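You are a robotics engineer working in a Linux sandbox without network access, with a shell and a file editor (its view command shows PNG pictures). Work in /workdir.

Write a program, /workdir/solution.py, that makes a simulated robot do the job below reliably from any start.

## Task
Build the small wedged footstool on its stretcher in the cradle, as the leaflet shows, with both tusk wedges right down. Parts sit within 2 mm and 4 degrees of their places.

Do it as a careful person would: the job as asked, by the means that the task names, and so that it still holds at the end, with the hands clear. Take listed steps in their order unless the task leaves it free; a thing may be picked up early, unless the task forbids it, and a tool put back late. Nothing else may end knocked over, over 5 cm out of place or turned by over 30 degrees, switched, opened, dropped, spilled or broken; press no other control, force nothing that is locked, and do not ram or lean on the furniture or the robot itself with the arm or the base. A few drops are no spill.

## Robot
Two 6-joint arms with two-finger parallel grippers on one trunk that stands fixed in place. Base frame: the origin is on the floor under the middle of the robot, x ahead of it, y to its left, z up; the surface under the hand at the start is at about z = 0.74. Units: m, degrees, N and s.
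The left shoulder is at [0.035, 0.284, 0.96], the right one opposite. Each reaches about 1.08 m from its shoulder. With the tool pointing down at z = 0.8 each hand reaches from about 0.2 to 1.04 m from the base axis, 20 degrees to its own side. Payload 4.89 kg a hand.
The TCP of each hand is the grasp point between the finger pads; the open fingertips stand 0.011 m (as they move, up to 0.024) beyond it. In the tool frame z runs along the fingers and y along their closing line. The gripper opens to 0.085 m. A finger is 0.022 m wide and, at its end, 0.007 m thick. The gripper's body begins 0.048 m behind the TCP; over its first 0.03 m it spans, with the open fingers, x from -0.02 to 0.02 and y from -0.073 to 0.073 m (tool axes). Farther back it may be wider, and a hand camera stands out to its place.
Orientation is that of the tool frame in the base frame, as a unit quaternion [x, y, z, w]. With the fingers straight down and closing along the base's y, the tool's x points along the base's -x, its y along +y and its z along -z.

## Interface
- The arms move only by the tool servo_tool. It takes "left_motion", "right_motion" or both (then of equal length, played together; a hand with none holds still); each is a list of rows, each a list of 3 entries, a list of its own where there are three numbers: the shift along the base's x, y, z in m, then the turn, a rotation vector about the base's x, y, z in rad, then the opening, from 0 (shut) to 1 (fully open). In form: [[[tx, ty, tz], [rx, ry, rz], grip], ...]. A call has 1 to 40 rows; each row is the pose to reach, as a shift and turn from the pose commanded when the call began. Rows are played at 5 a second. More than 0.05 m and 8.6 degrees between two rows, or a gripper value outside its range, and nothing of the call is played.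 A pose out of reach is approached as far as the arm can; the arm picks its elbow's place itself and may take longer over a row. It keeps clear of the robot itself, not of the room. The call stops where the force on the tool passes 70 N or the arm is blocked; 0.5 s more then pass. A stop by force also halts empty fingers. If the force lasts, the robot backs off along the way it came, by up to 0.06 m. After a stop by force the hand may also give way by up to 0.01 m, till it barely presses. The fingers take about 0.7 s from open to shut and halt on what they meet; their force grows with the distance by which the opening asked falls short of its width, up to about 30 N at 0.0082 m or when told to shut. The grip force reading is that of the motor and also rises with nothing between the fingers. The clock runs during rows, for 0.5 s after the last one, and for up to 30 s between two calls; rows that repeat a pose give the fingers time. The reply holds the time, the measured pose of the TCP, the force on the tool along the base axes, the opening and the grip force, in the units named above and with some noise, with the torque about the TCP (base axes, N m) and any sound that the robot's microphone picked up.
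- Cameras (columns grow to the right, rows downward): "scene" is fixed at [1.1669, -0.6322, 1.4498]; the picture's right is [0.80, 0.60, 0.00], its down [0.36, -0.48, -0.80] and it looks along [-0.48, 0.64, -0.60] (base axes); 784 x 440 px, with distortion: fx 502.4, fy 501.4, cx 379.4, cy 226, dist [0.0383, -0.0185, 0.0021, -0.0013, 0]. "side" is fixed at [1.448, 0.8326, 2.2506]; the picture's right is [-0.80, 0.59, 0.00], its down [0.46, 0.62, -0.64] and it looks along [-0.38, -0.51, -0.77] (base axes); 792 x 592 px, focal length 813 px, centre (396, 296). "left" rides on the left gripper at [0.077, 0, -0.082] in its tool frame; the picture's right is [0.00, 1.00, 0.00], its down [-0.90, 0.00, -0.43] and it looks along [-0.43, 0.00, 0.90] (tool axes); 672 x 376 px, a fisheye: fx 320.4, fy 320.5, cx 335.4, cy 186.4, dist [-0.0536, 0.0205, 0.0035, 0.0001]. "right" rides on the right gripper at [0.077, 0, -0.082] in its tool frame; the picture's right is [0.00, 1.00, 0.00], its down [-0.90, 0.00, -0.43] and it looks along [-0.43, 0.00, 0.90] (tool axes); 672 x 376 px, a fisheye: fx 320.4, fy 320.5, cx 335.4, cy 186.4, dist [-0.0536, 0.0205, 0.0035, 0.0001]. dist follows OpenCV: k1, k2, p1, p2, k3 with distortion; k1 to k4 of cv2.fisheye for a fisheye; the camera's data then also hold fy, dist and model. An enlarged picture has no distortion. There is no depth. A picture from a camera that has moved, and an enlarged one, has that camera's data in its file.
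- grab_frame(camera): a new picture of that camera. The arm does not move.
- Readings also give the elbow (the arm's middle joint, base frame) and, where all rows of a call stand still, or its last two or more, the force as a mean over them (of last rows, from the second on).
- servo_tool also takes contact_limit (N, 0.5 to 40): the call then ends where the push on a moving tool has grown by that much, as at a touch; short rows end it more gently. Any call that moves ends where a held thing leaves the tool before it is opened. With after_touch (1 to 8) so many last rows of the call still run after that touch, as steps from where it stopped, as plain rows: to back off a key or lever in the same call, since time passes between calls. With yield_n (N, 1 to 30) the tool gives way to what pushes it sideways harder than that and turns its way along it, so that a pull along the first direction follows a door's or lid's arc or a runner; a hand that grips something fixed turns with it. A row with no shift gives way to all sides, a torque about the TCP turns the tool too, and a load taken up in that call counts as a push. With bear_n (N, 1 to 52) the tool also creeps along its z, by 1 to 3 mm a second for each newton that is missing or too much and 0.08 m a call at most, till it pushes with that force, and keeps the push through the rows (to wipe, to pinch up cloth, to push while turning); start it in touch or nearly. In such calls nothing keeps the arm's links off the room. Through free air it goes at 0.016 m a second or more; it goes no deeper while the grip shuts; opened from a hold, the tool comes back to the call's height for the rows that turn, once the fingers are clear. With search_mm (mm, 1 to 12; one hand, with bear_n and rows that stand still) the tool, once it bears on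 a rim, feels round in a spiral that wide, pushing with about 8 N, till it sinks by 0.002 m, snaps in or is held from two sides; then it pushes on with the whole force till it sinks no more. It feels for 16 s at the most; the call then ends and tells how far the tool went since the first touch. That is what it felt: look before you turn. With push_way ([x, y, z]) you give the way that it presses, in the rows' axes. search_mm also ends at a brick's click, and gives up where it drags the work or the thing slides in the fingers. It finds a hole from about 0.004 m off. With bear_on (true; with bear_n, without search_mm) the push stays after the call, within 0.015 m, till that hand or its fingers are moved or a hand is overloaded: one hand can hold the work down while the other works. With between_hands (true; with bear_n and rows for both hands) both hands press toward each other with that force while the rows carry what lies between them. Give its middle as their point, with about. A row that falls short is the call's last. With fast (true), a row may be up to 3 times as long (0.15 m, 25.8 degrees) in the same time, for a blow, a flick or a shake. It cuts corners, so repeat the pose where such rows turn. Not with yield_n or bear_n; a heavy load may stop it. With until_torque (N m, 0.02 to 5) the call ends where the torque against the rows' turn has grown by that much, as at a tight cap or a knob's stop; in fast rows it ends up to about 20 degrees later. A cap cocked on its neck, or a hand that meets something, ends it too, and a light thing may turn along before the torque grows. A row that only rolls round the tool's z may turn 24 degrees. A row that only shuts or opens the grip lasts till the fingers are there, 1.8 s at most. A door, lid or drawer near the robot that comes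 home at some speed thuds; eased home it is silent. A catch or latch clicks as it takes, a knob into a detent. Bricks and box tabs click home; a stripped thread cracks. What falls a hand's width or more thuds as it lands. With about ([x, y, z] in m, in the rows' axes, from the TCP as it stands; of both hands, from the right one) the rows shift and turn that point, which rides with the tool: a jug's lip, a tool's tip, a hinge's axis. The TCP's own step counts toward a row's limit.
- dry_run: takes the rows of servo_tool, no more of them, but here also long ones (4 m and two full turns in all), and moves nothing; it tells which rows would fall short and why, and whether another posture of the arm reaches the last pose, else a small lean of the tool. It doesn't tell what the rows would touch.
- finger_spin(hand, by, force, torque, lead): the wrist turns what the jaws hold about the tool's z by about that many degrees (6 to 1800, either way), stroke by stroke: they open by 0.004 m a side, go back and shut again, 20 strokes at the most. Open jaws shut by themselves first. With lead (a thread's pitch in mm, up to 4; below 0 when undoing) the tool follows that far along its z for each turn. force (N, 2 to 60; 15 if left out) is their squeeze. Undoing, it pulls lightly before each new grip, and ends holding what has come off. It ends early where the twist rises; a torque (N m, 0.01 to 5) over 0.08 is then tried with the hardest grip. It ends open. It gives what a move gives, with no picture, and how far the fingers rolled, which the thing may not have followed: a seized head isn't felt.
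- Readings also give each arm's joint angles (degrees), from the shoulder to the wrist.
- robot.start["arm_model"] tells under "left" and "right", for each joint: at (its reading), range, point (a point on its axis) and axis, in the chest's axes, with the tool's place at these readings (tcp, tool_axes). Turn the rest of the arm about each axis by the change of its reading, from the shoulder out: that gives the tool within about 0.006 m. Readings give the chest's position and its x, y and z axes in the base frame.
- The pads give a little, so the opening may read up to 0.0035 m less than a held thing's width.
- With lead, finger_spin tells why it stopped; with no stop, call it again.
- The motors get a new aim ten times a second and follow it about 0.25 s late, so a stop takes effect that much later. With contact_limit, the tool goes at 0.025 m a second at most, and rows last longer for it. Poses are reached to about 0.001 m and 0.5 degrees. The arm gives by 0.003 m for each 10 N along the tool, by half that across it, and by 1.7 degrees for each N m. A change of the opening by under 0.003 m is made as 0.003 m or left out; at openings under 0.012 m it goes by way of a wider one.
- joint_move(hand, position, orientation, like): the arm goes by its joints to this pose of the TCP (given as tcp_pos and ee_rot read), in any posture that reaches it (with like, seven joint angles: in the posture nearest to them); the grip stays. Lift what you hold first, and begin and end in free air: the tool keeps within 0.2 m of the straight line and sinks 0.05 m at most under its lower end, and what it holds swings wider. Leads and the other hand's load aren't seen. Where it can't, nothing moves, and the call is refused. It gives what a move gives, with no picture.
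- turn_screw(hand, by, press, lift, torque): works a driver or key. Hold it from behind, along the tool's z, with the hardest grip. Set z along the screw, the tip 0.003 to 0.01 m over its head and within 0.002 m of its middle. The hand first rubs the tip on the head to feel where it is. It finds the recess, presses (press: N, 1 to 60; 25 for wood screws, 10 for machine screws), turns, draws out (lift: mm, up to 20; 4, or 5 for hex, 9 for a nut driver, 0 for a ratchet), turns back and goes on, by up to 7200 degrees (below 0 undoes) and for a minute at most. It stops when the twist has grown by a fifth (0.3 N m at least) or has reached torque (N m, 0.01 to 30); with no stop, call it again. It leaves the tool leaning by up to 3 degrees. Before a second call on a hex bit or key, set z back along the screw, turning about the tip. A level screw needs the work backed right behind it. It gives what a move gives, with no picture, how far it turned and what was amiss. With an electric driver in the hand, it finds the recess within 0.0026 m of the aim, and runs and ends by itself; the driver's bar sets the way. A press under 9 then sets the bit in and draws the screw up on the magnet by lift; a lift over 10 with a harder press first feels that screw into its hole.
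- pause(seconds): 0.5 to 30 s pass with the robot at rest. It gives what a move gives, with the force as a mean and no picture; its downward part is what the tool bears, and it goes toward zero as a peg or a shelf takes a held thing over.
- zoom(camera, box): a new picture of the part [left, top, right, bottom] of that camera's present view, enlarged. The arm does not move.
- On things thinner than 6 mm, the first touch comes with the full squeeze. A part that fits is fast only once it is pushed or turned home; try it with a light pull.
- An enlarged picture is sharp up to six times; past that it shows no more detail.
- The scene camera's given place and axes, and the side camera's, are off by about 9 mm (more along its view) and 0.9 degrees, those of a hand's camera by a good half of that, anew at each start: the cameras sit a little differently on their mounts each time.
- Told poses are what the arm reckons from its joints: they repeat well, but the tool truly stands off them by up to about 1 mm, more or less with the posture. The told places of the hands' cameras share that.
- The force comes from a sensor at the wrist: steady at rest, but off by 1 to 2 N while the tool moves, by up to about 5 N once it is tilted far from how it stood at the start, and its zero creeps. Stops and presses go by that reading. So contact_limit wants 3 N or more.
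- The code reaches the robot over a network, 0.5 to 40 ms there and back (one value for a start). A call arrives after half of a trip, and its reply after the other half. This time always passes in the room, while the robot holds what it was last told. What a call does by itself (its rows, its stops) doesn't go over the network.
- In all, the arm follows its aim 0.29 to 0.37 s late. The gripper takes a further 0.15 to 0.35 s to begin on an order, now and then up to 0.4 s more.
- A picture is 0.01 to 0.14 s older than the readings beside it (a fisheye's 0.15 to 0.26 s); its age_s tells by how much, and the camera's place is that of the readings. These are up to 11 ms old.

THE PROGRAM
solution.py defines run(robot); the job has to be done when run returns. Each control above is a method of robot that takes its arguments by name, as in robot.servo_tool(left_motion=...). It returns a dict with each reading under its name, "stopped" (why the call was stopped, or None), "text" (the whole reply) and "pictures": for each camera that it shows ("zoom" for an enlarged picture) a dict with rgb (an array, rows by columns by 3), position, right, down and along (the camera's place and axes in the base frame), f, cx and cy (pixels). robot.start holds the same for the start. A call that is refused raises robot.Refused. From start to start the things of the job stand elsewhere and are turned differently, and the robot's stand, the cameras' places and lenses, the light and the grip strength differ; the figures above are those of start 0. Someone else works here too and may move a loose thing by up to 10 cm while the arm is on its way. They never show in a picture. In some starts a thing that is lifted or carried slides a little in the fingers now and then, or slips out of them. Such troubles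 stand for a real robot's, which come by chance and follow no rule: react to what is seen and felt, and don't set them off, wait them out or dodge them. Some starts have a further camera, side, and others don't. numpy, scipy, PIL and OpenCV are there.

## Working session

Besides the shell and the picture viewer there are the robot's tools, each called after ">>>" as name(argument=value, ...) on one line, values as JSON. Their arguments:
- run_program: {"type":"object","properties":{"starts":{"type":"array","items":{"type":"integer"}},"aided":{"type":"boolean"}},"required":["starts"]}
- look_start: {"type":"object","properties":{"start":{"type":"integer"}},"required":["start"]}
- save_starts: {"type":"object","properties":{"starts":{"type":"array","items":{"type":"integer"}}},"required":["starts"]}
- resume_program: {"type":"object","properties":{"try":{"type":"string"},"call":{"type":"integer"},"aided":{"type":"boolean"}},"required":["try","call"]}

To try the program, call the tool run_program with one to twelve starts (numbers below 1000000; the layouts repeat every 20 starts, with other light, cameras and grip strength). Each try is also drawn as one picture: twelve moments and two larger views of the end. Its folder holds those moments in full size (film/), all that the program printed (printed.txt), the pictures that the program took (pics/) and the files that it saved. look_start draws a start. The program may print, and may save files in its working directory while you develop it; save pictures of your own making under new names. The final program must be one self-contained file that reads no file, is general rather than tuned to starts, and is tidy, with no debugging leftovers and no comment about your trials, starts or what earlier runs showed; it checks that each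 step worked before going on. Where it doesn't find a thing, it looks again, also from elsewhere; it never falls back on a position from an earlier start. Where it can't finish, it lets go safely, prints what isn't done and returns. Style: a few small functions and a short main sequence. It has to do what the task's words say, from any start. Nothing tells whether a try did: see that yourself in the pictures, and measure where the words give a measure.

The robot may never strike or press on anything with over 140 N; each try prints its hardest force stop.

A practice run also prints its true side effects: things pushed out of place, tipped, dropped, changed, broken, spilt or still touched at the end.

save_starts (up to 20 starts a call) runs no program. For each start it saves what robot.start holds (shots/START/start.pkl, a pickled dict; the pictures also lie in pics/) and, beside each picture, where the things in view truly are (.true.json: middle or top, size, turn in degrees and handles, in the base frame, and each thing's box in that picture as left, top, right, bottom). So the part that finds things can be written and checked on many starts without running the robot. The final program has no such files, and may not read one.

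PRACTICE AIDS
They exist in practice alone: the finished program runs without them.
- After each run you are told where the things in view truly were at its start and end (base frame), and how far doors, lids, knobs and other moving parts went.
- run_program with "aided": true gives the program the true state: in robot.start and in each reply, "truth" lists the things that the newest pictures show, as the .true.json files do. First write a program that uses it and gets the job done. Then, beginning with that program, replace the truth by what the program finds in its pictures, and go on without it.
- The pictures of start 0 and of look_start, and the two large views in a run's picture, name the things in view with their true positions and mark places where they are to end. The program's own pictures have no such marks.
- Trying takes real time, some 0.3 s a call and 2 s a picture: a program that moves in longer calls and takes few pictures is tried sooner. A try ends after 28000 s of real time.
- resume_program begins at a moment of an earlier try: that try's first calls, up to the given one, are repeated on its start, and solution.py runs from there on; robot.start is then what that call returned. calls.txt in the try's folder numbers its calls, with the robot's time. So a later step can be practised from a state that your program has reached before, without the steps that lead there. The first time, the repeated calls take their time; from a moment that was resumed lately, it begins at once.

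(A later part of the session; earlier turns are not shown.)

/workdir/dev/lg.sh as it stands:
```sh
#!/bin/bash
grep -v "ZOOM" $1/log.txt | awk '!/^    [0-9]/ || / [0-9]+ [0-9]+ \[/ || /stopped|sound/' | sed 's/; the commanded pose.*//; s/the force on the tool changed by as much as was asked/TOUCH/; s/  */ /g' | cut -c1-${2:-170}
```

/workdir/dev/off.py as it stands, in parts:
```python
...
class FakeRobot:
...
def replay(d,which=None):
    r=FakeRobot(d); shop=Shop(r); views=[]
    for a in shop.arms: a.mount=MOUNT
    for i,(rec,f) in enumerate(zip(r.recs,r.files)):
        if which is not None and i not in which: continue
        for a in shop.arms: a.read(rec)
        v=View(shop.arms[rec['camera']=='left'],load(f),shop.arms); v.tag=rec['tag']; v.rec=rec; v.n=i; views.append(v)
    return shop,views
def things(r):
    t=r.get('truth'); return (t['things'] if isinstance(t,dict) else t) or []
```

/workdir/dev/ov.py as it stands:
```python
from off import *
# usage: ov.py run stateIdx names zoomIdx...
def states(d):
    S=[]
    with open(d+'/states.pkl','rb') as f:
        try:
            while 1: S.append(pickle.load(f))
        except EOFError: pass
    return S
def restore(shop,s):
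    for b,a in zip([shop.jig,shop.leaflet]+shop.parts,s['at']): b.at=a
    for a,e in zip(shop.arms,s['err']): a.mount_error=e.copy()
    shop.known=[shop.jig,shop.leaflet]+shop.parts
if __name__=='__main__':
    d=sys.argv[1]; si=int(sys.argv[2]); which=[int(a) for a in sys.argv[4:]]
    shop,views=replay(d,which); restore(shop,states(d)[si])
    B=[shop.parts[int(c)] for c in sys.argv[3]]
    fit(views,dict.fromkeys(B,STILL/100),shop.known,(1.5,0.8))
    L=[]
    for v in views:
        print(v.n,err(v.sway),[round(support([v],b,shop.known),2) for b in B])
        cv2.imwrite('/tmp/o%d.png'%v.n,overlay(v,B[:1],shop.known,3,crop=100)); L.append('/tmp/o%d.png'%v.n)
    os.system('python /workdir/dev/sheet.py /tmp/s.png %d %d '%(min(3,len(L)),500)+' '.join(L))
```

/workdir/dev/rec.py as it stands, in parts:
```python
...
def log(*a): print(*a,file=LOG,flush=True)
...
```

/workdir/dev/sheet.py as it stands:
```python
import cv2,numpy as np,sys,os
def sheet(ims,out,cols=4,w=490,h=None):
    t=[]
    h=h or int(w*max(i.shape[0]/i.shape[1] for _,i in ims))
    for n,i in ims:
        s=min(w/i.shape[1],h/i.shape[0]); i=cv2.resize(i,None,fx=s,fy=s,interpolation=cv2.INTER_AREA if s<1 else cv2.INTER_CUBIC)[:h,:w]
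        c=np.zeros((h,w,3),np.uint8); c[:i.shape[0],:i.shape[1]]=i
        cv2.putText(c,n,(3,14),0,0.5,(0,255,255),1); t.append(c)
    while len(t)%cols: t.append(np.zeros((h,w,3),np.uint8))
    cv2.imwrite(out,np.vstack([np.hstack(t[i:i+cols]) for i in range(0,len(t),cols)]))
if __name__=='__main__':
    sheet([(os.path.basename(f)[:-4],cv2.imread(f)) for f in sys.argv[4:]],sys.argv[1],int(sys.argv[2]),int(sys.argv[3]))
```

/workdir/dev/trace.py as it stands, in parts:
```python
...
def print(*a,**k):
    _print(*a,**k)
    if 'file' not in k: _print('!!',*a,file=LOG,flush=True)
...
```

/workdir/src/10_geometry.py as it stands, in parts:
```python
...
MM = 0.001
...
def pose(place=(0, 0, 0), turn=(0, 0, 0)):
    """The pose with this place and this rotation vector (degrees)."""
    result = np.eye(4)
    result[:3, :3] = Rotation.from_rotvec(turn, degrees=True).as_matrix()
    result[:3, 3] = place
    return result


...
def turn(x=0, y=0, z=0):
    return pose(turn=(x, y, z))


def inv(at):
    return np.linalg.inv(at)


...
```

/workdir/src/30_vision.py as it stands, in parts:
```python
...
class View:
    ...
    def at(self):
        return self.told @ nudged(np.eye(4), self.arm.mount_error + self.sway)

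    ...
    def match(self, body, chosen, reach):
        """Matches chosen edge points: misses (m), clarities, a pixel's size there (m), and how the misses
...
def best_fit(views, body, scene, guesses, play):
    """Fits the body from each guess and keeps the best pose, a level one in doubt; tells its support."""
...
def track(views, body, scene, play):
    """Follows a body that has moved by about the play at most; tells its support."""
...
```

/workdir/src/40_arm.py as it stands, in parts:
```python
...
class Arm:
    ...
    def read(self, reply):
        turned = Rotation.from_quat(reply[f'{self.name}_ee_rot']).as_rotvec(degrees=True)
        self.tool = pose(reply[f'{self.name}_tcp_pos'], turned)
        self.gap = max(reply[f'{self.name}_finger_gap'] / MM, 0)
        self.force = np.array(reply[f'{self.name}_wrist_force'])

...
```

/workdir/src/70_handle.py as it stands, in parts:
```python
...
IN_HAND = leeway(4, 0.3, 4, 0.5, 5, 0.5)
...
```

View /workdir/runs/013_start12/film.png

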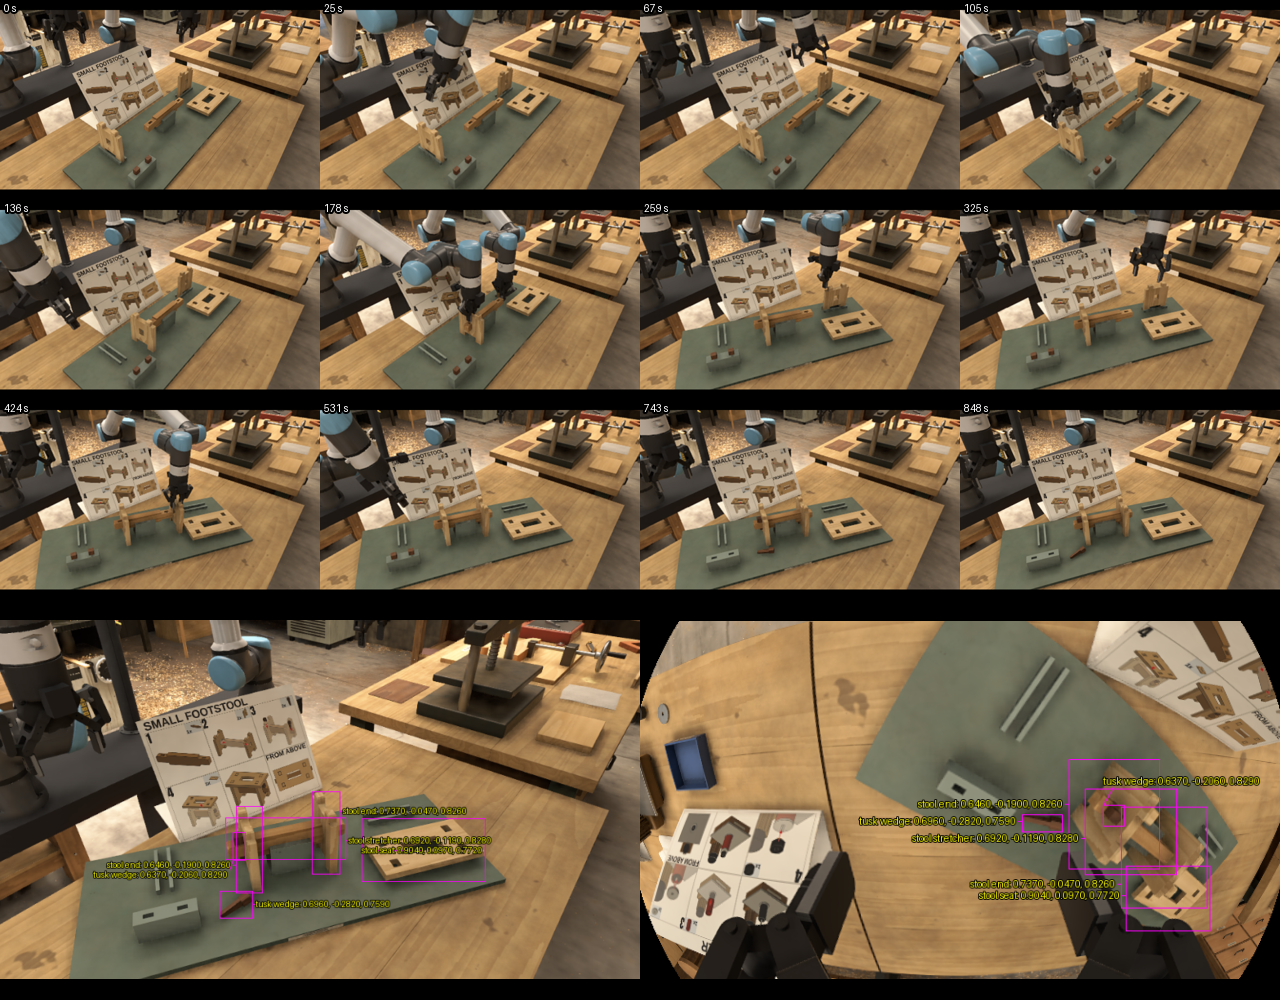

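```bash
cd /workdir && cat > dev/around.sh <<'E'
#!/bin/bash
# around.sh RUN k before after
n=$(grep -n "!!" $1/log.txt | sed -n "$2p" | cut -d: -f1); sed -n "$((n-$3)),$((n+$4))p" $1/log.txt | sed 's/; the commanded pose.*//; s/stops so far[^N]*N//; s/the force on the tool changed by as much as was asked/TOUCH/; s/  */ /g' | cut -c1-170
E
chmod +x dev/around.sh; dev/around.sh runs/013_start10 1 16 2; echo; dev/lg.sh runs/013_start10 170 | awk '/!! Mishap/{p=1} p' | grep -v "fit end\|fit wedge\|fit leaflet"; echo ======12; dev/around.sh runs/013_start12 3 8 0;  dev/around.sh runs/013_start12 4 32 0; echo =====2;  dev/around.sh runs/013_start2 1 8 0;  echo =====6; dev/around.sh runs/013_start6 1 8 0
```

```text
344.3 ZOOM 41 right inspect f 843.6
 fit stretcher 3 sup 0.66 moved [ 0. 0.2 0.7 0. -0. 0. ] err [0.1 0.2 0.2] true [0.74, -0.031, 0.828] yaw 90.0 tilt 0
> inspect right [wedge] 2
 349.1 right 18 [ 808.6 -204.9 1041.5] F [-0.7, -0.4, -0.2] gap 0.0849 0.1
349.1 ZOOM 42 right inspect f 1790.6
 352.4 right 13 [ 556.6 -157.2 1041.9] F [1.1, 1.5, 0.7] gap 0.0849 0.1
352.4 ZOOM 43 right inspect f 1790.6
 fit wedge 3 sup 0.83 moved [ 0.1 -0.1 -0.6 -0. 0. -0.1] err [ 0.2 -0.3 -0.3] true [0.84, -0.26, 0.788] yaw 90.0 tilt 0
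> take right wedge grasp([ 8. 0. 40. 179. -0. -16.] w16 c2)
 356.7 right 16 [ 840.4 -241.4 886.4] F [0.2, 1.0, 0.7] gap 0.0849 0.1
356.7 ZOOM 44 right take f 1147.3
 fit wedge 3 sup 0.84 moved [-0.1 -0.1 0. 0. -0. -0. ] err [ 0.2 -0.5 -0.3] true [0.84, -0.26, 0.788] yaw 90.0 tilt 0
 358.9 right 3 [ 840.4 -241.4 886.5] F [-0.1, 0.9, 0.9] gap 0.0255 0.1
 362.8 right 16 6 [ 839.7 -252.8 827. ] F [0.4, -0.1, 1.3] gap 0.0255 0.1
 364.4 right 3 [ 839.9 -252.7 827.5] F [1.3, 0.8, 2.2] gap 0.0161 38.3
 366.4 right 22 [ 836.6 -241.7 881.4] F [0.3, 0.6, 0.4] gap 0.0 31.0 stopped in row 8 (right hand): the held thing left the tool
!! Mishap: stopped in row 8 (right hand): the held thing left the tool
> stand_clear
 369.1 right 10 [ 836.6 -241.4 941.5] F [0.6, 0.9, -0.4] gap 0.0 30.0

!! Mishap: stopped in row 8 (right hand): the held thing left the tool
> stand_clear
> survey
> overview
 fit stretcher 3 sup 0.64 moved [-0.2 0.1 -0.5 0. -0. 0. ] 
 fit seat 3 sup 0.85 moved [ 9.7 1.2 -0.2 0. -0. 11.4] err [-0.1 0.4 -0.3] true [0.815, 0.266, 0.772] yaw 101.0 tilt 0
> seek wedge
> search wedge
< search 0.87 4.5s
> search wedge
< search 0.83 1.9s
== STEP t 485.9 str [-0.9 0.1 0.2 -0. 0. 0.1]
 end 0 [ 0.1 0.3 0. -0. 0. 0. ]
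 end 1 [0.1 0.1 0.1 0. 0. 0. ]
> bring [wedge wedge]
> inspect right [stretcher] 2
 fit stretcher 3 sup 0.63 moved [ 0.4 -0.4 0. -0. 0. -0. ] err [ 0.3 -0. -0.1] true [0.74, -0.031, 0.828] yaw 90.0 tilt 0
> inspect right [wedge] 2
> take right wedge grasp([ 8. 0. 40. 179. -0. -16.] w16 c2)
 516.5 right 15 6 [ 839.5 -252.8 828.1] F [0.8, 0.9, 0.7] gap 0.026 0.1
> lower right wedge goal(stretcher [104. 0. 2. 0. 0. 0.])
> sight right wedge goal(stretcher [104. 0. 2. 0. 0. 0.])
 539.1 right 22 6 [739.9 83. 910.7] F [0.9, 1.1, 1.0] gap 0.0161 37.8
 543.5 right 19 6 [739.3 80.3 870.2] F [0.8, -0.1, 1.6] gap 0.0161 37.9
< lower True 0.4s
> release right wedge
> inspect right [wedge stretcher]
 fit stretcher 3 sup 0.69 moved [-0.2 0.7 -0.1 0. -0. -0.1] err [-0.1 -0.3 -0.3] true [0.74, -0.03, 0.828] yaw 90.0 tilt 0
== STEP t 561.2 str [-0.5 0.1 -0. -0. 0. 0. ]
 end 0 [0.5 0.3 0.2 0. 0. 0.1]
 end 1 [-0.3 0.2 0.2 -0. 0. 0.1]
 wedge 1 [ 0.9 0.3 0.2 -0. 0. -0.6]
> drive_wedge wedge 1
 575.9 left 11 10 [740.1 77.8 886.2] F [0.2, -1.1, 1.5] gap 0.0 28.0 stopped in row 10 (left hand): TOUCH
> inspect left [stretcher end end]
 fit stretcher 3 sup 0.65 moved [ 0.1 0.2 -0. 0. -0. -0.1] err [ 0. -0.1 -0.3] true [0.74, -0.03, 0.828] yaw 90.0 tilt 0
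== STEP t 591.4 str [-0.2 0. -0. -0. -0. -0. ]
 end 0 [ 1. 0.1 0.1 -0. -0. 0.1]
 end 1 [0.6 0.1 0.2 0. 0. 0.1]
 wedge 1 [ 0.8 0.3 0.2 0. -0. 0.1]
> bring [wedge]
> inspect right [stretcher] 2
 fit stretcher 3 sup 0.61 moved [-0.8 0.1 0.3 -0. 0. 0.1] err [-0.7 0.1 -0.1] true [0.74, -0.03, 0.828] yaw 90.0 tilt 0
> inspect right [wedge] 2
> take right wedge grasp([ 8. 0. 40. 179. -0. -16.] w16 c2)
 629.1 right 15 6 [ 840.1 -313.2 827.2] F [0.8, 1.0, 0.9] gap 0.026 0.0
> lower right wedge goal(stretcher [-104. 0. 2. 0. 0. 180.])
> sight right wedge goal(stretcher [-104. 0. 2. 0. 0. 180.])
 667.0 right 22 6 [ 739.4 -142.8 909.4] F [0.2, 0.1, 0.3] gap 0.0161 37.9
 671.2 right 18 6 [ 740. -141.2 871.5] F [0.0, 0.2, 1.1] gap 0.0161 37.4
< lower True 0.3s
> release right wedge
> inspect right [wedge stretcher]
 fit stretcher 3 sup 0.62 moved [ 0.3 -0.8 -0.1 -0. 0. 0. ] err [ 0. 0.3 -0.2] true [0.74, -0.031, 0.828] yaw 90.0 tilt 0
== STEP t 688.0 str [-0.9 0. 0.2 -0. 0. 0.1]
 end 0 [ 0.4 -0. -0.1 0. 0. 0. ]
 end 1 [ 1.3 -0.1 -0. 0. 0. -0. ]
 wedge 0 [ 0.5 -0. 0.1 0. 0. -0.2]
 wedge 1 [ 1.5 0.1 -0. -0. -0. -0. ]
> drive_wedge wedge 0
 701.3 right 11 10 [ 740.5 -138.7 886.5] F [0.8, 0.8, 2.2] gap 0.0 28.1 stopped in row 10 (right hand): TOUCH
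> inspect right [stretcher end end]
 fit stretcher 3 sup 0.63 moved [-0.8 0.1 0.2 0. 0. 0.2] err [-0.8 0.4 0.1] true [0.74, -0.031, 0.828] yaw 90.0 tilt 0
== STEP t 718.0 str [-0.9 0.4 0.1 0. -0. 0.3]
 end 0 [ 0.4 0.1 0. 0. -0. -0.2]
 end 1 [ 0.4 -0.5 -0.1 -0. 0. -0.3]
 wedge 0 [ 0.4 0.4 -0.2 0. -0. -0. ]
 wedge 1 [ 0.8 -0.3 -0.1 -0. 0. 0.4]
> bring [seat]
> inspect left [stretcher] 2
 fit stretcher 3 sup 0.65 moved [ 0.1 0.2 -0. -0. -0. -0.1] err [-0.3 0.5 -0.2] true [0.74, -0.031, 0.828] yaw 90.0 tilt 0
> inspect left [seat] 2
 fit seat 3 sup 0.89 moved [ 0. -0. -0.4 0. 0. 0. ] err [-0.2 0.4 -0.6] true [0.815, 0.266, 0.772] yaw 101.0 tilt 0
> take left seat grasp([ -0. 40. 14. 0. 180. 0.] w43 c0)
 fit seat 3 sup 0.81 moved [-0.3 0. 0.2 0. -0. -0. ] err [-0.5 0.4 -0.5] true [0.815, 0.266, 0.772] yaw 101.0 tilt 0
 762.3 left 15 6 [774.4 258.5 785.1] F [0.5, -0.4, -0.5] gap 0.0531 0.1
> lower left seat goal(stretcher [ 0. 0. 62. 0. 0. 0.])
> sight left seat goal(stretcher [ 0. 0. 62. 0. 0. 0.])
 fit seat held 3 sup 0.77 moved [-9.1 0.1 11.8 -0.1 0.4 -0.3] err [-0.2 -0.3 -0.1] true [0.742, -0.015, 0.905] yaw 92.0 tilt 1
 782.6 left 11 6 [698.8 -39.4 909.1] F [3.3, 13.1, -2.1] gap 0.0437 37.8
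< lower True 0.4s
> release left seat
> inspect left [seat stretcher]
 fit seat 3 sup 0.10 moved [ 3.1 5.9 -0.2 0. 0. -0.1] err [ 5.8 -0.6 71.6] true [0.737, -0.024, 0.818] yaw 101.0 tilt 28
!! Mishap: the seat is not where it should be
> stand_clear
> survey
> overview
 fit stretcher 3 sup 0.41 moved [ 0.5 -28.7 -0.3 0. 0. -0.2] err [ 0.4 0.6 -0.1] true [0.698, -0.239, 0.828] yaw 90.0 tilt 0
 fit seat 3 sup 0.16 moved [ 0.8 -21.9 -2.2 0. 0. -0.2] err [ -38.3 -207.6 70. ] true [0.737, -0.024, 0.818] yaw 101.0 tilt 28
> seek stretcher
> search stretcher
 fit stretcher 8 sup 0.51 moved [ 0.3 -29.1 -0.2 -180. -0.8 -0. ] err [0.2 0.2 0. ] true [0.698, -0.239, 0.828] yaw 90.0 tilt 0
< search 0.51 5.1s
> search stretcher
 fit stretcher 8 sup 0.61 moved [ 0. -0.2 -0.1 -0.5 180. -0. ] err [ 0.2 0. -0.1] true [0.698, -0.239, 0.828] yaw 90.0 tilt 0
< search 0.61 2.2s
> seek seat
> search seat
 fit seat 10 sup 0.21 moved [ 0.1 -29.1 -0.9 0. 0. -0.1] err [ -39. -214.8 71.3] true [0.737, -0.024, 0.818] yaw 101.0 tilt 28
< search 0.21 5.5s
> search seat
 fit seat 10 sup 0.42 moved [-141.3 103.7 -13.4 -15. -125. 88. ] err [-180.3 -111.1 57.9] true [0.737, -0.024, 0.818] yaw 101.0 tilt 28
< search 0.42 2.3s
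!! Mishap: the seat was not found
> stand_clear
> survey
> overview
 fit stretcher 3 sup 0.49 moved [-0.1 0. 0.2 -0. 0. -0. ] err [0.3 0.1 0.1] true [0.698, -0.239, 0.828] yaw 90.0 tilt 0
 fit seat 3 sup 0.15 moved [ 0.7 -11.4 -2.5 0. 0. 0.1] err [ -38.2 -197.1 69.7] true [0.737, -0.024, 0.818] yaw 101.0 tilt 28
> seek stretcher
> search stretcher
 fit stretcher 8 sup 0.47 moved [-0.1 -0.1 -0.1 -0. 0. 0. ] err [0.2 0. 0. ] true [0.698, -0.239, 0.828] yaw 90.0 tilt 0
< search 0.47 6.4s
> search stretcher
 fit stretcher 8 sup 0.68 moved [ 0.1 -0.1 0.3 -180. -0.4 -0. ] err [ 0.4 -0.1 0.3] true [0.698, -0.239, 0.828] yaw 90.0 tilt 0
< search 0.68 2.8s
> seek seat
> search seat
 fit seat 10 sup 0.21 moved [ 0.4 -29.2 -1. 0. 0. -0. ] err [ -38.6 -214.8 71.2] true [0.737, -0.024, 0.818] yaw 101.0 tilt 28
< search 0.21 7.2s
> search seat
 fit seat 10 sup 0.35 moved [235.9 -35.1 -27.3 49.4 48.7 82.1] err [ 197.3 -249.9 43.9] true [0.737, -0.024, 0.818] yaw 101.0 tilt 28
< search 0.35 3.3s
!! Mishap: the seat was not found
> stand_clear
!! Not done: the stretcher, the wedges, the seat
!! time 1082.7 pictures 129 cpu 138
======12
 668.6 right 22 [ 664.8 -384.7 956.6] F [0.0, -0.7, 1.7] gap 0.0852 0.1 
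 673.2 right 20 [ 664.7 -350. 886.9] F [-0.3, -0.8, 1.6] gap 0.0852 0.1 
673.2 ZOOM 75 right take f 1149.0
 fit wedge 3 sup 0.84 moved [-0.1 -0.1 0. 0. 0. 0. ] err [1. 0.5 0.2] true [0.653, -0.366, 0.788] yaw 58.0 tilt 0
 675.9 right 3 [ 664.7 -350. 887. ] F [-0.2, -0.6, 1.4] gap 0.026 0.0 
 679.7 right 16 6 [ 657.8 -358.9 827.8] F [-0.7, -0.6, 1.9] gap 0.026 0.1 
 681.4 right 3 [ 658.2 -359.1 828. ] F [1.1, -1.5, 2.5] gap 0.0161 41.6 
 686.2 right 22 [ 687.2 -252.1 897.5] F [-0.1, -0.8, 0.2] gap 0.0 33.9 stopped in row 22 (right hand): the held thing left the tool
!! Mishap: stopped in row 22 (right hand): the held thing left the tool
791.4 ZOOM 88 right seek f 1280.1
 796.7 right 22 [ 773.7 -583.4 1041.7] F [0.7, 0.1, 1.2] gap 0.0848 0.0 
 797.5 right 1 [ 773.7 -583.3 1041.6] F [0.7, -0.1, 1.2] gap 0.0848 0.2 
797.5 ZOOM 89 right seek f 1782.1
 801.4 right 15 [ 898. -317.4 1040.8] F [-0.3, -0.8, 0.9] gap 0.0848 0.0 
801.4 ZOOM 90 right seek f 1457.5
 806.7 right 22 [ 612.6 -397.8 1086.8] F [0.4, -0.7, 0.9] gap 0.0848 0.0 
 809.2 right 9 [ 530.2 -420.6 1099.8] F [0.8, -0.5, 0.7] gap 0.0848 0.2 
> search wedge
 fit wedge 11 sup 0.71 moved [ 0.1 -0.4 0.1 -0.8 -0.6 -0. ] err [ 0.3 0.2 -1.2] true [0.712, -0.252, 0.759] yaw 131.0 tilt 85
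< search 0.71 2.4s
== STEP t 809.2 str [-0.9 0.3 0.1 0. 0. 0.1]
 end 0 [ 0.1 -0.2 0.1 0. 0. -0. ]
 end 1 [ 0.5 -0.2 0. -0. 0. -0.2]
 wedge 0 [ 0.4 0.5 -0.1 0. 0. 0.8]
 wedge 0 [ -0.7 88.5 -70.8 57. -77.1 -84.1]
> bring [wedge]
> inspect right [wedge] 2
 814.8 right 11 [ 647.8 -275.1 1041.3] F [-0.7, -0.8, 1.3] gap 0.0848 0.2 
814.8 ZOOM 91 right inspect f 1786.4
 820.1 right 22 [ 773.5 -583.5 1040.9] F [0.5, -0.4, 0.6] gap 0.0848 0.1 
 821.0 right 1 [ 773.5 -583.3 1041. ] F [0.3, -0.4, 0.8] gap 0.0848 0.0 
821.0 ZOOM 92 right inspect f 1784.2
 fit wedge 3 sup 0.71 moved [-0.1 0.1 0. 0.2 0.2 -0.1] err [ 0.2 0.3 -1.1] true [0.712, -0.252, 0.759] yaw 131.0 tilt 85
> take right wedge grasp([ -0. 17. 35. 94. 94. -49.] w18.7 c35)
 826.6 right 22 [ 761.2 -210.6 830.1] F [-0.5, -0.5, 1.6] gap 0.0848 0.1 
826.6 ZOOM 93 right take f 983.1
 fit wedge 3 sup 0.72 moved [-0.2 -0.6 -0.4 0. 0. -0. ] err [ 0. -0.2 -1.5] true [0.712, -0.252, 0.759] yaw 131.0 tilt 85
 829.2 right 3 [ 761.2 -210.6 830. ] F [-0.3, -0.1, 1.6] gap 0.0288 0.1 
 833.1 right 16 6 [ 737.7 -230.3 777.6] F [-0.4, -0.3, 2.0] gap 0.0288 0.0 
 834.7 right 3 [ 737.8 -230.3 777.9] F [-0.4, -0.9, 2.7] gap 0.0192 41.6 
 839.6 right 22 [ 714.4 -261. 889.3] F [-0.5, -0.3, 1.3] gap 0.0 33.7 heard: thud stopped in row 22 (right hand): the held thing left the tool
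!! Mishap: stopped in row 22 (right hand): the held thing left the tool
=====2
> take left seat grasp([ -0. 40. 14. 0. 180. 0.] w43 c0)
 651.7 left 16 [764.5 265.5 845.1] F [0.0, 0.1, -1.2] gap 0.0851 0.1
651.7 ZOOM 75 left take f 156.7
 fit seat 3 sup 0.79 moved [ 0.1 -0. 0.1 -0. -0. 0. ] err [-0.5 0.3 -0.1] true [0.805, 0.265, 0.772] yaw 90.0 tilt 0
 653.6 left 3 [764.5 265.5 845.1] F [-0.2, 0.3, -1.4] gap 0.0531 0.0
 657.0 left 14 6 [763.8 265.3 786.1] F [-0.4, 0.5, -1.0] gap 0.0531 0.0
 659.2 left 3 [763.8 265.3 786.2] F [0.0, 0.2, -1.3] gap 0.0428 28.5
 661.7 left 22 [755.9 232. 843.3] F [0.4, 1.0, -1.8] gap 0.02 1.5 stopped in row 11 (left hand): the held thing left the tool
!! Mishap: stopped in row 11 (left hand): the held thing left the tool
=====6
> take left seat grasp([ -0. 40. 14. 0. 180. 0.] w43 c0)
 611.2 left 16 [765.2 265.2 844.5] F [0.3, -0.3, -0.4] gap 0.0848 0.0
611.2 ZOOM 68 left take f 156.7
 fit seat 3 sup 0.81 moved [-0.1 0.3 0.1 0. -0. 0. ] err [ 0.7 0. -1. ] true [0.805, 0.265, 0.772] yaw 90.0 tilt 0
 613.2 left 3 [765.2 265.2 844.6] F [0.6, 0.1, -0.6] gap 0.0529 0.0
 616.7 left 14 6 [765. 264.8 784.5] F [0.2, 1.1, -0.3] gap 0.0529 0.1
 618.3 left 3 [764.9 264.7 784.8] F [-2.0, 0.6, 1.5] gap 0.0429 38.6
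 621.1 left 22 [757.6 230.1 849. ] F [-0.5, 1.0, -0.2] gap 0.0 12.4 stopped in row 12 (left hand): the held thing left the tool
!! Mishap: stopped in row 12 (left hand): the held thing left the tool
```

View /workdir/runs/013_start10/film.png

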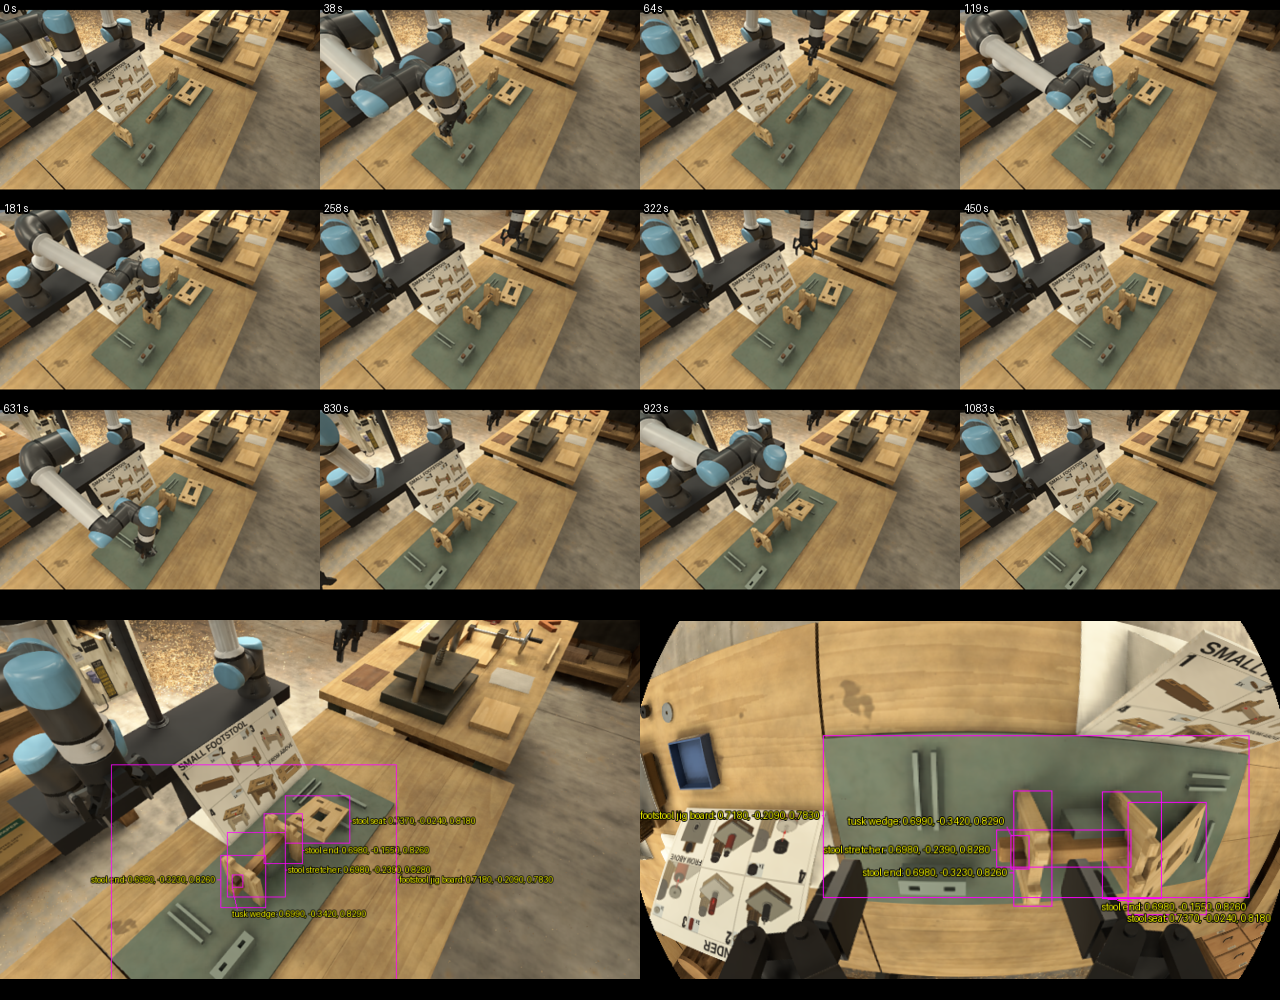

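```bash
cd /workdir && cat > dev/stats.py <<'E'
import re,sys,glob,numpy as np,collections
S=collections.defaultdict(list); bad=[]
for d in sys.argv[1:]:
    ctx=''
    for l in open(d+'/log.txt'):
        if l.startswith('> '):
            c=l.split()[1]
            if c=='overview': c='survey'
            ctx=c
        m=re.match(r'\s+fit (\w+) (held)? ?(\d+) sup ([\d.]+) .*err \[(.*?)\]',l)
        if m:
            e=np.array(m[5].split(),float)
            if np.linalg.norm(e)<5: S[m[1],ctx].append((float(m[4]),*e))
            else: bad.append((d[-8:],ctx,m[1],m[4],e))
for k in sorted(S):
    a=np.array(S[k]); print(k,len(a),'sup min %.2f p5 %.2f med %.2f'%(a[:,0].min(),np.percentile(a[:,0],5),np.median(a[:,0])),'err rms',np.sqrt((a[:,1:]**2).mean(0)).round(1),'max',np.abs(a[:,1:]).max(0))
for b in bad: print(*b)
E
python dev/stats.py runs/013_*; cat > dev/flip.py <<'E'
from ov import *
for d in sys.argv[1:]:
    r=FakeRobot(d); S=states(d)
    for i,rec in enumerate(r.recs):
        if rec['tag']!='sight' or abs(rec[rec['camera']+'_finger_gap']-0.0161)>0.0008 and abs(rec[rec['camera']+'_finger_gap']-0.019)>0.0006: continue
        shop,views=replay(d,[i]); restore(shop,[s for s in S if s['n']<=i][-1]); arm=views[0].arm
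        line=[l for l in open(d+'/log.txt').read().split('ZOOM %d '%i)[0].split('\n') if l.startswith('> take')][-1]
        g=np.array(line.split('[')[1].split(']')[0].split(),float)
        T=[o for o in things(rec) if 'wedge' in o['name']]
        w=max(shop.wedges,key=lambda w:min(np.linalg.norm(w.at[:3,3]-o['centre']) for o in T)+(w.at[2,3]<0.8)*0.001)
        w.holder=arm; w.at=a=inv(pose(g[:3]*MM,g[3:]))
        s1=track(views,w,shop.known,IN_HAND); a=w.at; w.at=a@turn(z=180); s2=best_fit(views,w,shop.known,[w.at],IN_HAND/3)
        print(d[-7:],i,g,round(s1,2),round(s2,2))
E
cd dev; python flip.py ../runs/013_start{1,3,4,5,13,14}
```

```text
('end', 'inspect') 161 sup min 0.66 p5 0.67 med 0.74 err rms [0.7 0.5 0.6] max [1.9 1.4 1.4]
('end', 'search') 2 sup min 0.73 p5 0.73 med 0.73 err rms [0.5 0.7 0.2] max [0.5 0.7 0.2]
('end', 'sight') 50 sup min 0.69 p5 0.73 med 0.77 err rms [0.5 0.6 0.6] max [1.1 1.3 1.3]
('end', 'survey') 37 sup min 0.60 p5 0.65 med 0.73 err rms [0.6 0.5 0.7] max [1.3 1.  1.5]
('end', 'take') 51 sup min 0.64 p5 0.71 med 0.77 err rms [0.5 0.5 0.6] max [1.2 1.1 1.4]
('seat', 'inspect') 23 sup min 0.75 p5 0.77 med 0.80 err rms [0.7 0.5 0.6] max [1.8 1.  1.1]
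('seat', 'search') 2 sup min 0.84 p5 0.84 med 0.85 err rms [0.6 0.8 0.3] max [0.7 0.9 0.3]
('seat', 'sight') 11 sup min 0.68 p5 0.69 med 0.77 err rms [0.4 0.5 0.5] max [0.7 0.9 0.8]
('seat', 'survey') 16 sup min 0.78 p5 0.81 med 0.84 err rms [0.7 0.5 0.6] max [1.4 0.9 1.2]
('seat', 'take') 13 sup min 0.77 p5 0.78 med 0.81 err rms [0.5 0.4 0.5] max [0.9 0.8 1. ]
('stretcher', 'inspect') 146 sup min 0.55 p5 0.58 med 0.65 err rms [0.6 0.6 0.5] max [1.6 1.9 1.4]
('stretcher', 'search') 4 sup min 0.47 p5 0.48 med 0.56 err rms [0.3 0.1 0.2] max [0.4 0.2 0.3]
('stretcher', 'survey') 4 sup min 0.41 p5 0.42 med 0.56 err rms [0.4 0.5 0.5] max [0.5 0.7 1. ]
('wedge', 'inspect') 85 sup min 0.53 p5 0.63 med 0.77 err rms [0.7 0.7 0.5] max [1.8 1.4 1.2]
('wedge', 'search') 4 sup min 0.64 p5 0.65 med 0.77 err rms [0.2 0.4 0.9] max [0.3 0.5 1.3]
('wedge', 'sight') 46 sup min 0.42 p5 0.60 med 0.69 err rms [0.6 1.  1.2] max [1.7 2.4 3.6]
('wedge', 'survey') 34 sup min 0.63 p5 0.72 med 0.81 err rms [0.7 0.7 0.6] max [1.4 1.4 1.5]
('wedge', 'take') 26 sup min 0.72 p5 0.79 med 0.84 err rms [0.5 0.7 0.6] max [1.1 1.9 1.5]
3_start1 survey leaflet 0.77 [   0.4    0.  -130.8]
_start10 survey wedge 0.21 [ 3.6  6.1 36.6]
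_start10 inspect seat 0.10 [ 5.8 -0.6 71.6]
_start10 survey seat 0.16 [ -38.3 -207.6   70. ]
_start10 survey wedge 0.25 [-3.2  0.9  5.5]
_start10 search seat 0.21 [ -39.  -214.8   71.3]
_start10 search seat 0.42 [-180.3 -111.1   57.9]
_start10 survey seat 0.15 [ -38.2 -197.1   69.7]
_start10 survey wedge 0.18 [-2.5 34.7  2.3]
_start10 search seat 0.21 [ -38.6 -214.8   71.2]
_start10 search seat 0.35 [ 197.3 -249.9   43.9]
_start12 sight end 0.23 [-32.6 -31.4  12.7]
_start12 survey end 0.09 [ -10.8 -179.4   33.1]
_start12 survey wedge 0.15 [ 35.3 -34.6  39.6]
3_start5 survey leaflet 0.76 [   0.9   -0.8 -130.9]
3_start6 survey seat 0.14 [ 2.2 -9.7 54.3]
3_start7 survey leaflet 0.77 [  -0.5   -0.9 -130. ]
3_start9 survey leaflet 0.76 [   0.6   -0.2 -131.4]
_start1 45 [  8.   0.  40. 179.  -0. -16.] 0.7 0.61
_start1 57 [ -0.   7.  43. 116. 116. -21.] 0.7 0.47
_start3 45 [  8.   0.  40. 179.  -0. -16.] 0.68 0.58
_start3 57 [  2.   0.  40. 179.   0.  16.] 0.71 0.67
_start4 45 [  5.   0.  40. 180.   0.   0.] 0.72 0.55
_start4 57 [ -0.   7.  43. 116. 116. -21.] 0.72 0.5
_start5 45 [  8.   0.  40. 179.  -0. -16.] 0.67 0.54
_start5 57 [  8.   0.  40. 179.  -0. -16.] 0.69 0.58
start13 45 [  8.   0.  40. 179.  -0. -16.] 0.73 0.63
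start13 64 [  8.   0.  40. 179.  -0. -16.] 0.75 0.65
start14 45 [  8.   0.  40. 179.  -0. -16.] 0.7 0.58
start14 57 [  8.   0.  40. 179.  -0. -16.] 0.72 0.61
```

```bash
cd /workdir && dev/lg.sh runs/013_start13 150 | awk '/bring \[wedge wedge\]/{p=1} p' | sed 's/ true .*//' | grep -v "fit end\|fit stretcher\|> inspect\|^ end" | head -48; grep -h "wedge held" runs/013_*/log.txt | sed 's/ true .*//' | awk '$4==3' | cut -c20-
```

```text
> bring [wedge wedge]
 fit wedge 3 sup 0.85 moved [ 0.1 0.5 -0.6 -0. 0. 0. ] err [-0.3 0.3 -0.6]
> take right wedge grasp([ 8. 0. 40. 179. -0. -16.] w16 c2)
 fit wedge 3 sup 0.84 moved [-0.3 0.5 0.6 0. -0. -0.9] err [-0.4 0.7 -0.1]
 364.7 right 14 6 [ 839.8 -251.7 827.2] F [0.2, -0.2, 0.5] gap 0.0255 0.1
> lower right wedge goal(stretcher [104. 0. 2. 0. 0. 0.])
> sight right wedge goal(stretcher [104. 0. 2. 0. 0. 0.])
 fit wedge held 2 sup 0.67 moved [-0.8 0. 0.6 -0.1 -0.1 0. ] err [-1. 0.5 -0.7]
 fit wedge held 3 sup 0.70 moved [-0.6 0.2 0.9 0.1 0.3 0. ] err [-0.8 -0.2 -1.5]
 387.1 right 22 6 [738.9 85.7 908.5] F [-0.4, 0.0, 0.0] gap 0.0161 24.2
 391.4 right 18 6 [738.8 83. 871. ] F [-0.2, -0.9, 0.4] gap 0.0161 24.0
< lower True 0.3s
> release right wedge
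 fit wedge 3 sup 0.78 moved [-0.5 1.7 -0.8 0. -0. -0.2] err [-0.3 1.4 -1. ]
== STEP t 408.6 str [ 1.1 0.8 0.1 0. 0. -0. ]
 wedge 1 [ 1.5 0.5 0.2 -0. -0. -0. ]
> slide_on end 0
> take right end grasp([ 0. -0. 54. -127. 127. 0.] w18 c0)
 430.1 right 15 6 [ 739.6 -112.4 880.2] F [-0.1, 0.2, -0.2] gap 0.0281 0.1
 440.4 left 5 12 [739.5 109.5 842.6] F [0.7, 0.7, -0.3] gap 0.0 18.2
> sight right end goal(stretcher [-84. 0. -2. 0. 0. 180.])
 443.1 right 3 9 [ 740.2 -112.8 881.6] F [-0.8, -1.4, -3.9] gap 0.0179 23.9
> release right end
 fit wedge 3 sup 0.78 moved [-0.3 -0.7 -0. -0. 0. 0.3] err [-0.5 0.6 -0. ]
== STEP t 466.4 str [0.9 0.7 0.1 0. 0. 0.1]
 wedge 1 [ 0.9 0.5 0.1 0. -0. 0.2]
> drive_wedge wedge 1
 484.0 left 11 10 [739.4 78.9 886.3] F [0.6, 0.6, 1.6] gap 0.0 13.6 stopped in row 10 (left hand): TOUCH
 fit wedge 3 sup 0.77 moved [ 0.2 -0.2 0.2 -0. -0. 0.1] err [ 0.3 -0.6 0.1]
== STEP t 502.2 str [-0. 0.3 0.1 0. 0. -0. ]
 wedge 1 [0.9 0.3 0.1 0. 0. 0.2]
> bring [wedge]
 fit wedge 3 sup 0.84 moved [ 0.4 0.5 -0.3 -0. 0. 0.4] err [ 0.1 0.3 -0.4]
> take right wedge grasp([ 8. 0. 40. 179. -0. -16.] w16 c2)
 fit wedge 3 sup 0.83 moved [ 0.1 -0.7 -0.5 -0. -0. -0. ] err [ 0.3 -0.4 -0.9]
 539.1 right 16 6 [ 840.4 -313.1 827.4] F [-0.3, -0.2, 1.1] gap 0.0255 0.0
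> lower right wedge goal(stretcher [-104. 0. 2. 0. 0. 180.])
> sight right wedge goal(stretcher [-104. 0. 2. 0. 0. 180.])
 fit wedge held 2 sup 0.72 moved [-0.7 0. -0. 0.1 0.4 -0. ] err [-0.6 2.4 -1.5]
 fit wedge held 3 sup 0.75 moved [ 0.2 0.1 -0.2 0.2 -0. 0. ] err [-0.8 2.2 -1.3]
 576.6 right 22 6 [ 740.3 -142.2 909.5] F [0.1, 0.3, -0.2] gap 0.0161 23.9
 581.0 right 19 6 [ 740.4 -139.7 869.8] F [0.1, 1.3, 0.4] gap 0.0161 23.5
< lower True 0.3s
> release right wedge
 fit wedge 3 sup 0.72 moved [ 0.1 -0.7 -0.3 0. 0. 0.1] err [-0.1 0.3 0.1]
== STEP t 598.4 str [ 0.3 0.8 0.1 0. 0. -0. ]
 wedge 0 [0.9 0.3 0. 0. 0. 0. ]
 wedge 1 [ 0.5 -0.2 0. -0. -0. 0.2]
3 sup 0.71 moved [-1.3 -0.4  2.2 -0.1  0.6  0. ] err [ 0.   0.6 -0.7]
3 sup 0.70 moved [ 0.2  0.4 -0.2  0.  -0.  -0. ] err [-0.4  0.6  0.1]
3 sup 0.63 moved [-0.3  0.1  0.4  0.   0.1  0. ] err [ 0.2 -1.  -0.4]
3 sup 0.71 moved [-0.7  0.2  1.1  0.   0.4  0.1] err [-0.2  1.2 -1.2]
3 sup 0.69 moved [-0.8 -0.2  1.4 -0.   0.3 -0. ] err [ 1.1  1.4 -1.3]
3 sup 0.70 moved [-0.6  0.2  0.9  0.1  0.3  0. ] err [-0.8 -0.2 -1.5]
3 sup 0.75 moved [ 0.2  0.1 -0.2  0.2 -0.   0. ] err [-0.8  2.2 -1.3]
3 sup 0.70 moved [-0.9 -0.   1.2 -0.7  0.5 -0.6] err [-0.3 -1.5 -1.4]
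3 sup 0.70 moved [-0.8  0.   1.   0.1  0.3 -0. ] err [-0.4  1.6 -1.1]
3 sup 0.70 moved [-0.6 -0.1  4.5 -0.2  1.6 -0.3] err [ 0.  -0.8 -0.8]
3 sup 0.75 moved [-0.2  0.   0.2  0.1  0.1  0. ] err [-0.8  1.2 -1.3]
3 sup 0.67 moved [-0.3 -0.   0.5 -0.1  0.2  0. ] err [0.  1.2 0.2]
3 sup 0.71 moved [-0.   0.1 -0.  -0.1 -0.  -0. ] err [-0.4 -0.2  0.1]
3 sup 0.75 moved [-0.8 -0.   1.2  0.5  0.3  0.4] err [-0.2  0.9 -1.3]
3 sup 0.73 moved [-0.7 -0.3  1.   0.   0.4 -0. ] err [ 1.1 -0.2 -0.2]
3 sup 0.66 moved [-0.2 -0.   0.2  0.1  0.1 -0. ] err [ 0.7 -0.  -1.4]
3 sup 0.66 moved [-0.3 -0.   0.3  0.1  0.1 -0. ] err [ 0.7 -2.  -1.5]
3 sup 0.66 moved [-0.9  0.1  1.4  0.1  0.5 -0. ] err [ 0.2 -1.2 -1.6]
3 sup 0.69 moved [-0.1  0.   0.1  0.   0.  -0. ] err [ 0.2  0.6 -0.8]
3 sup 0.75 moved [-0.5  0.2  0.8  0.5  0.3 -0. ] err [-0.3  0.7 -1.1]
3 sup 0.73 moved [-0.2  0.   0.2  0.1  0.   0. ] err [-0.1 -1.2 -0.6]
3 sup 0.70 moved [-1.  -0.3  1.4 -0.2  0.5  0.3] err [ 1.7  2.3 -2.5]
3 sup 0.77 moved [-1.6 -0.2  2.  -0.5  0.6 -0.5] err [ 0.9 -1.6 -3.2]
```

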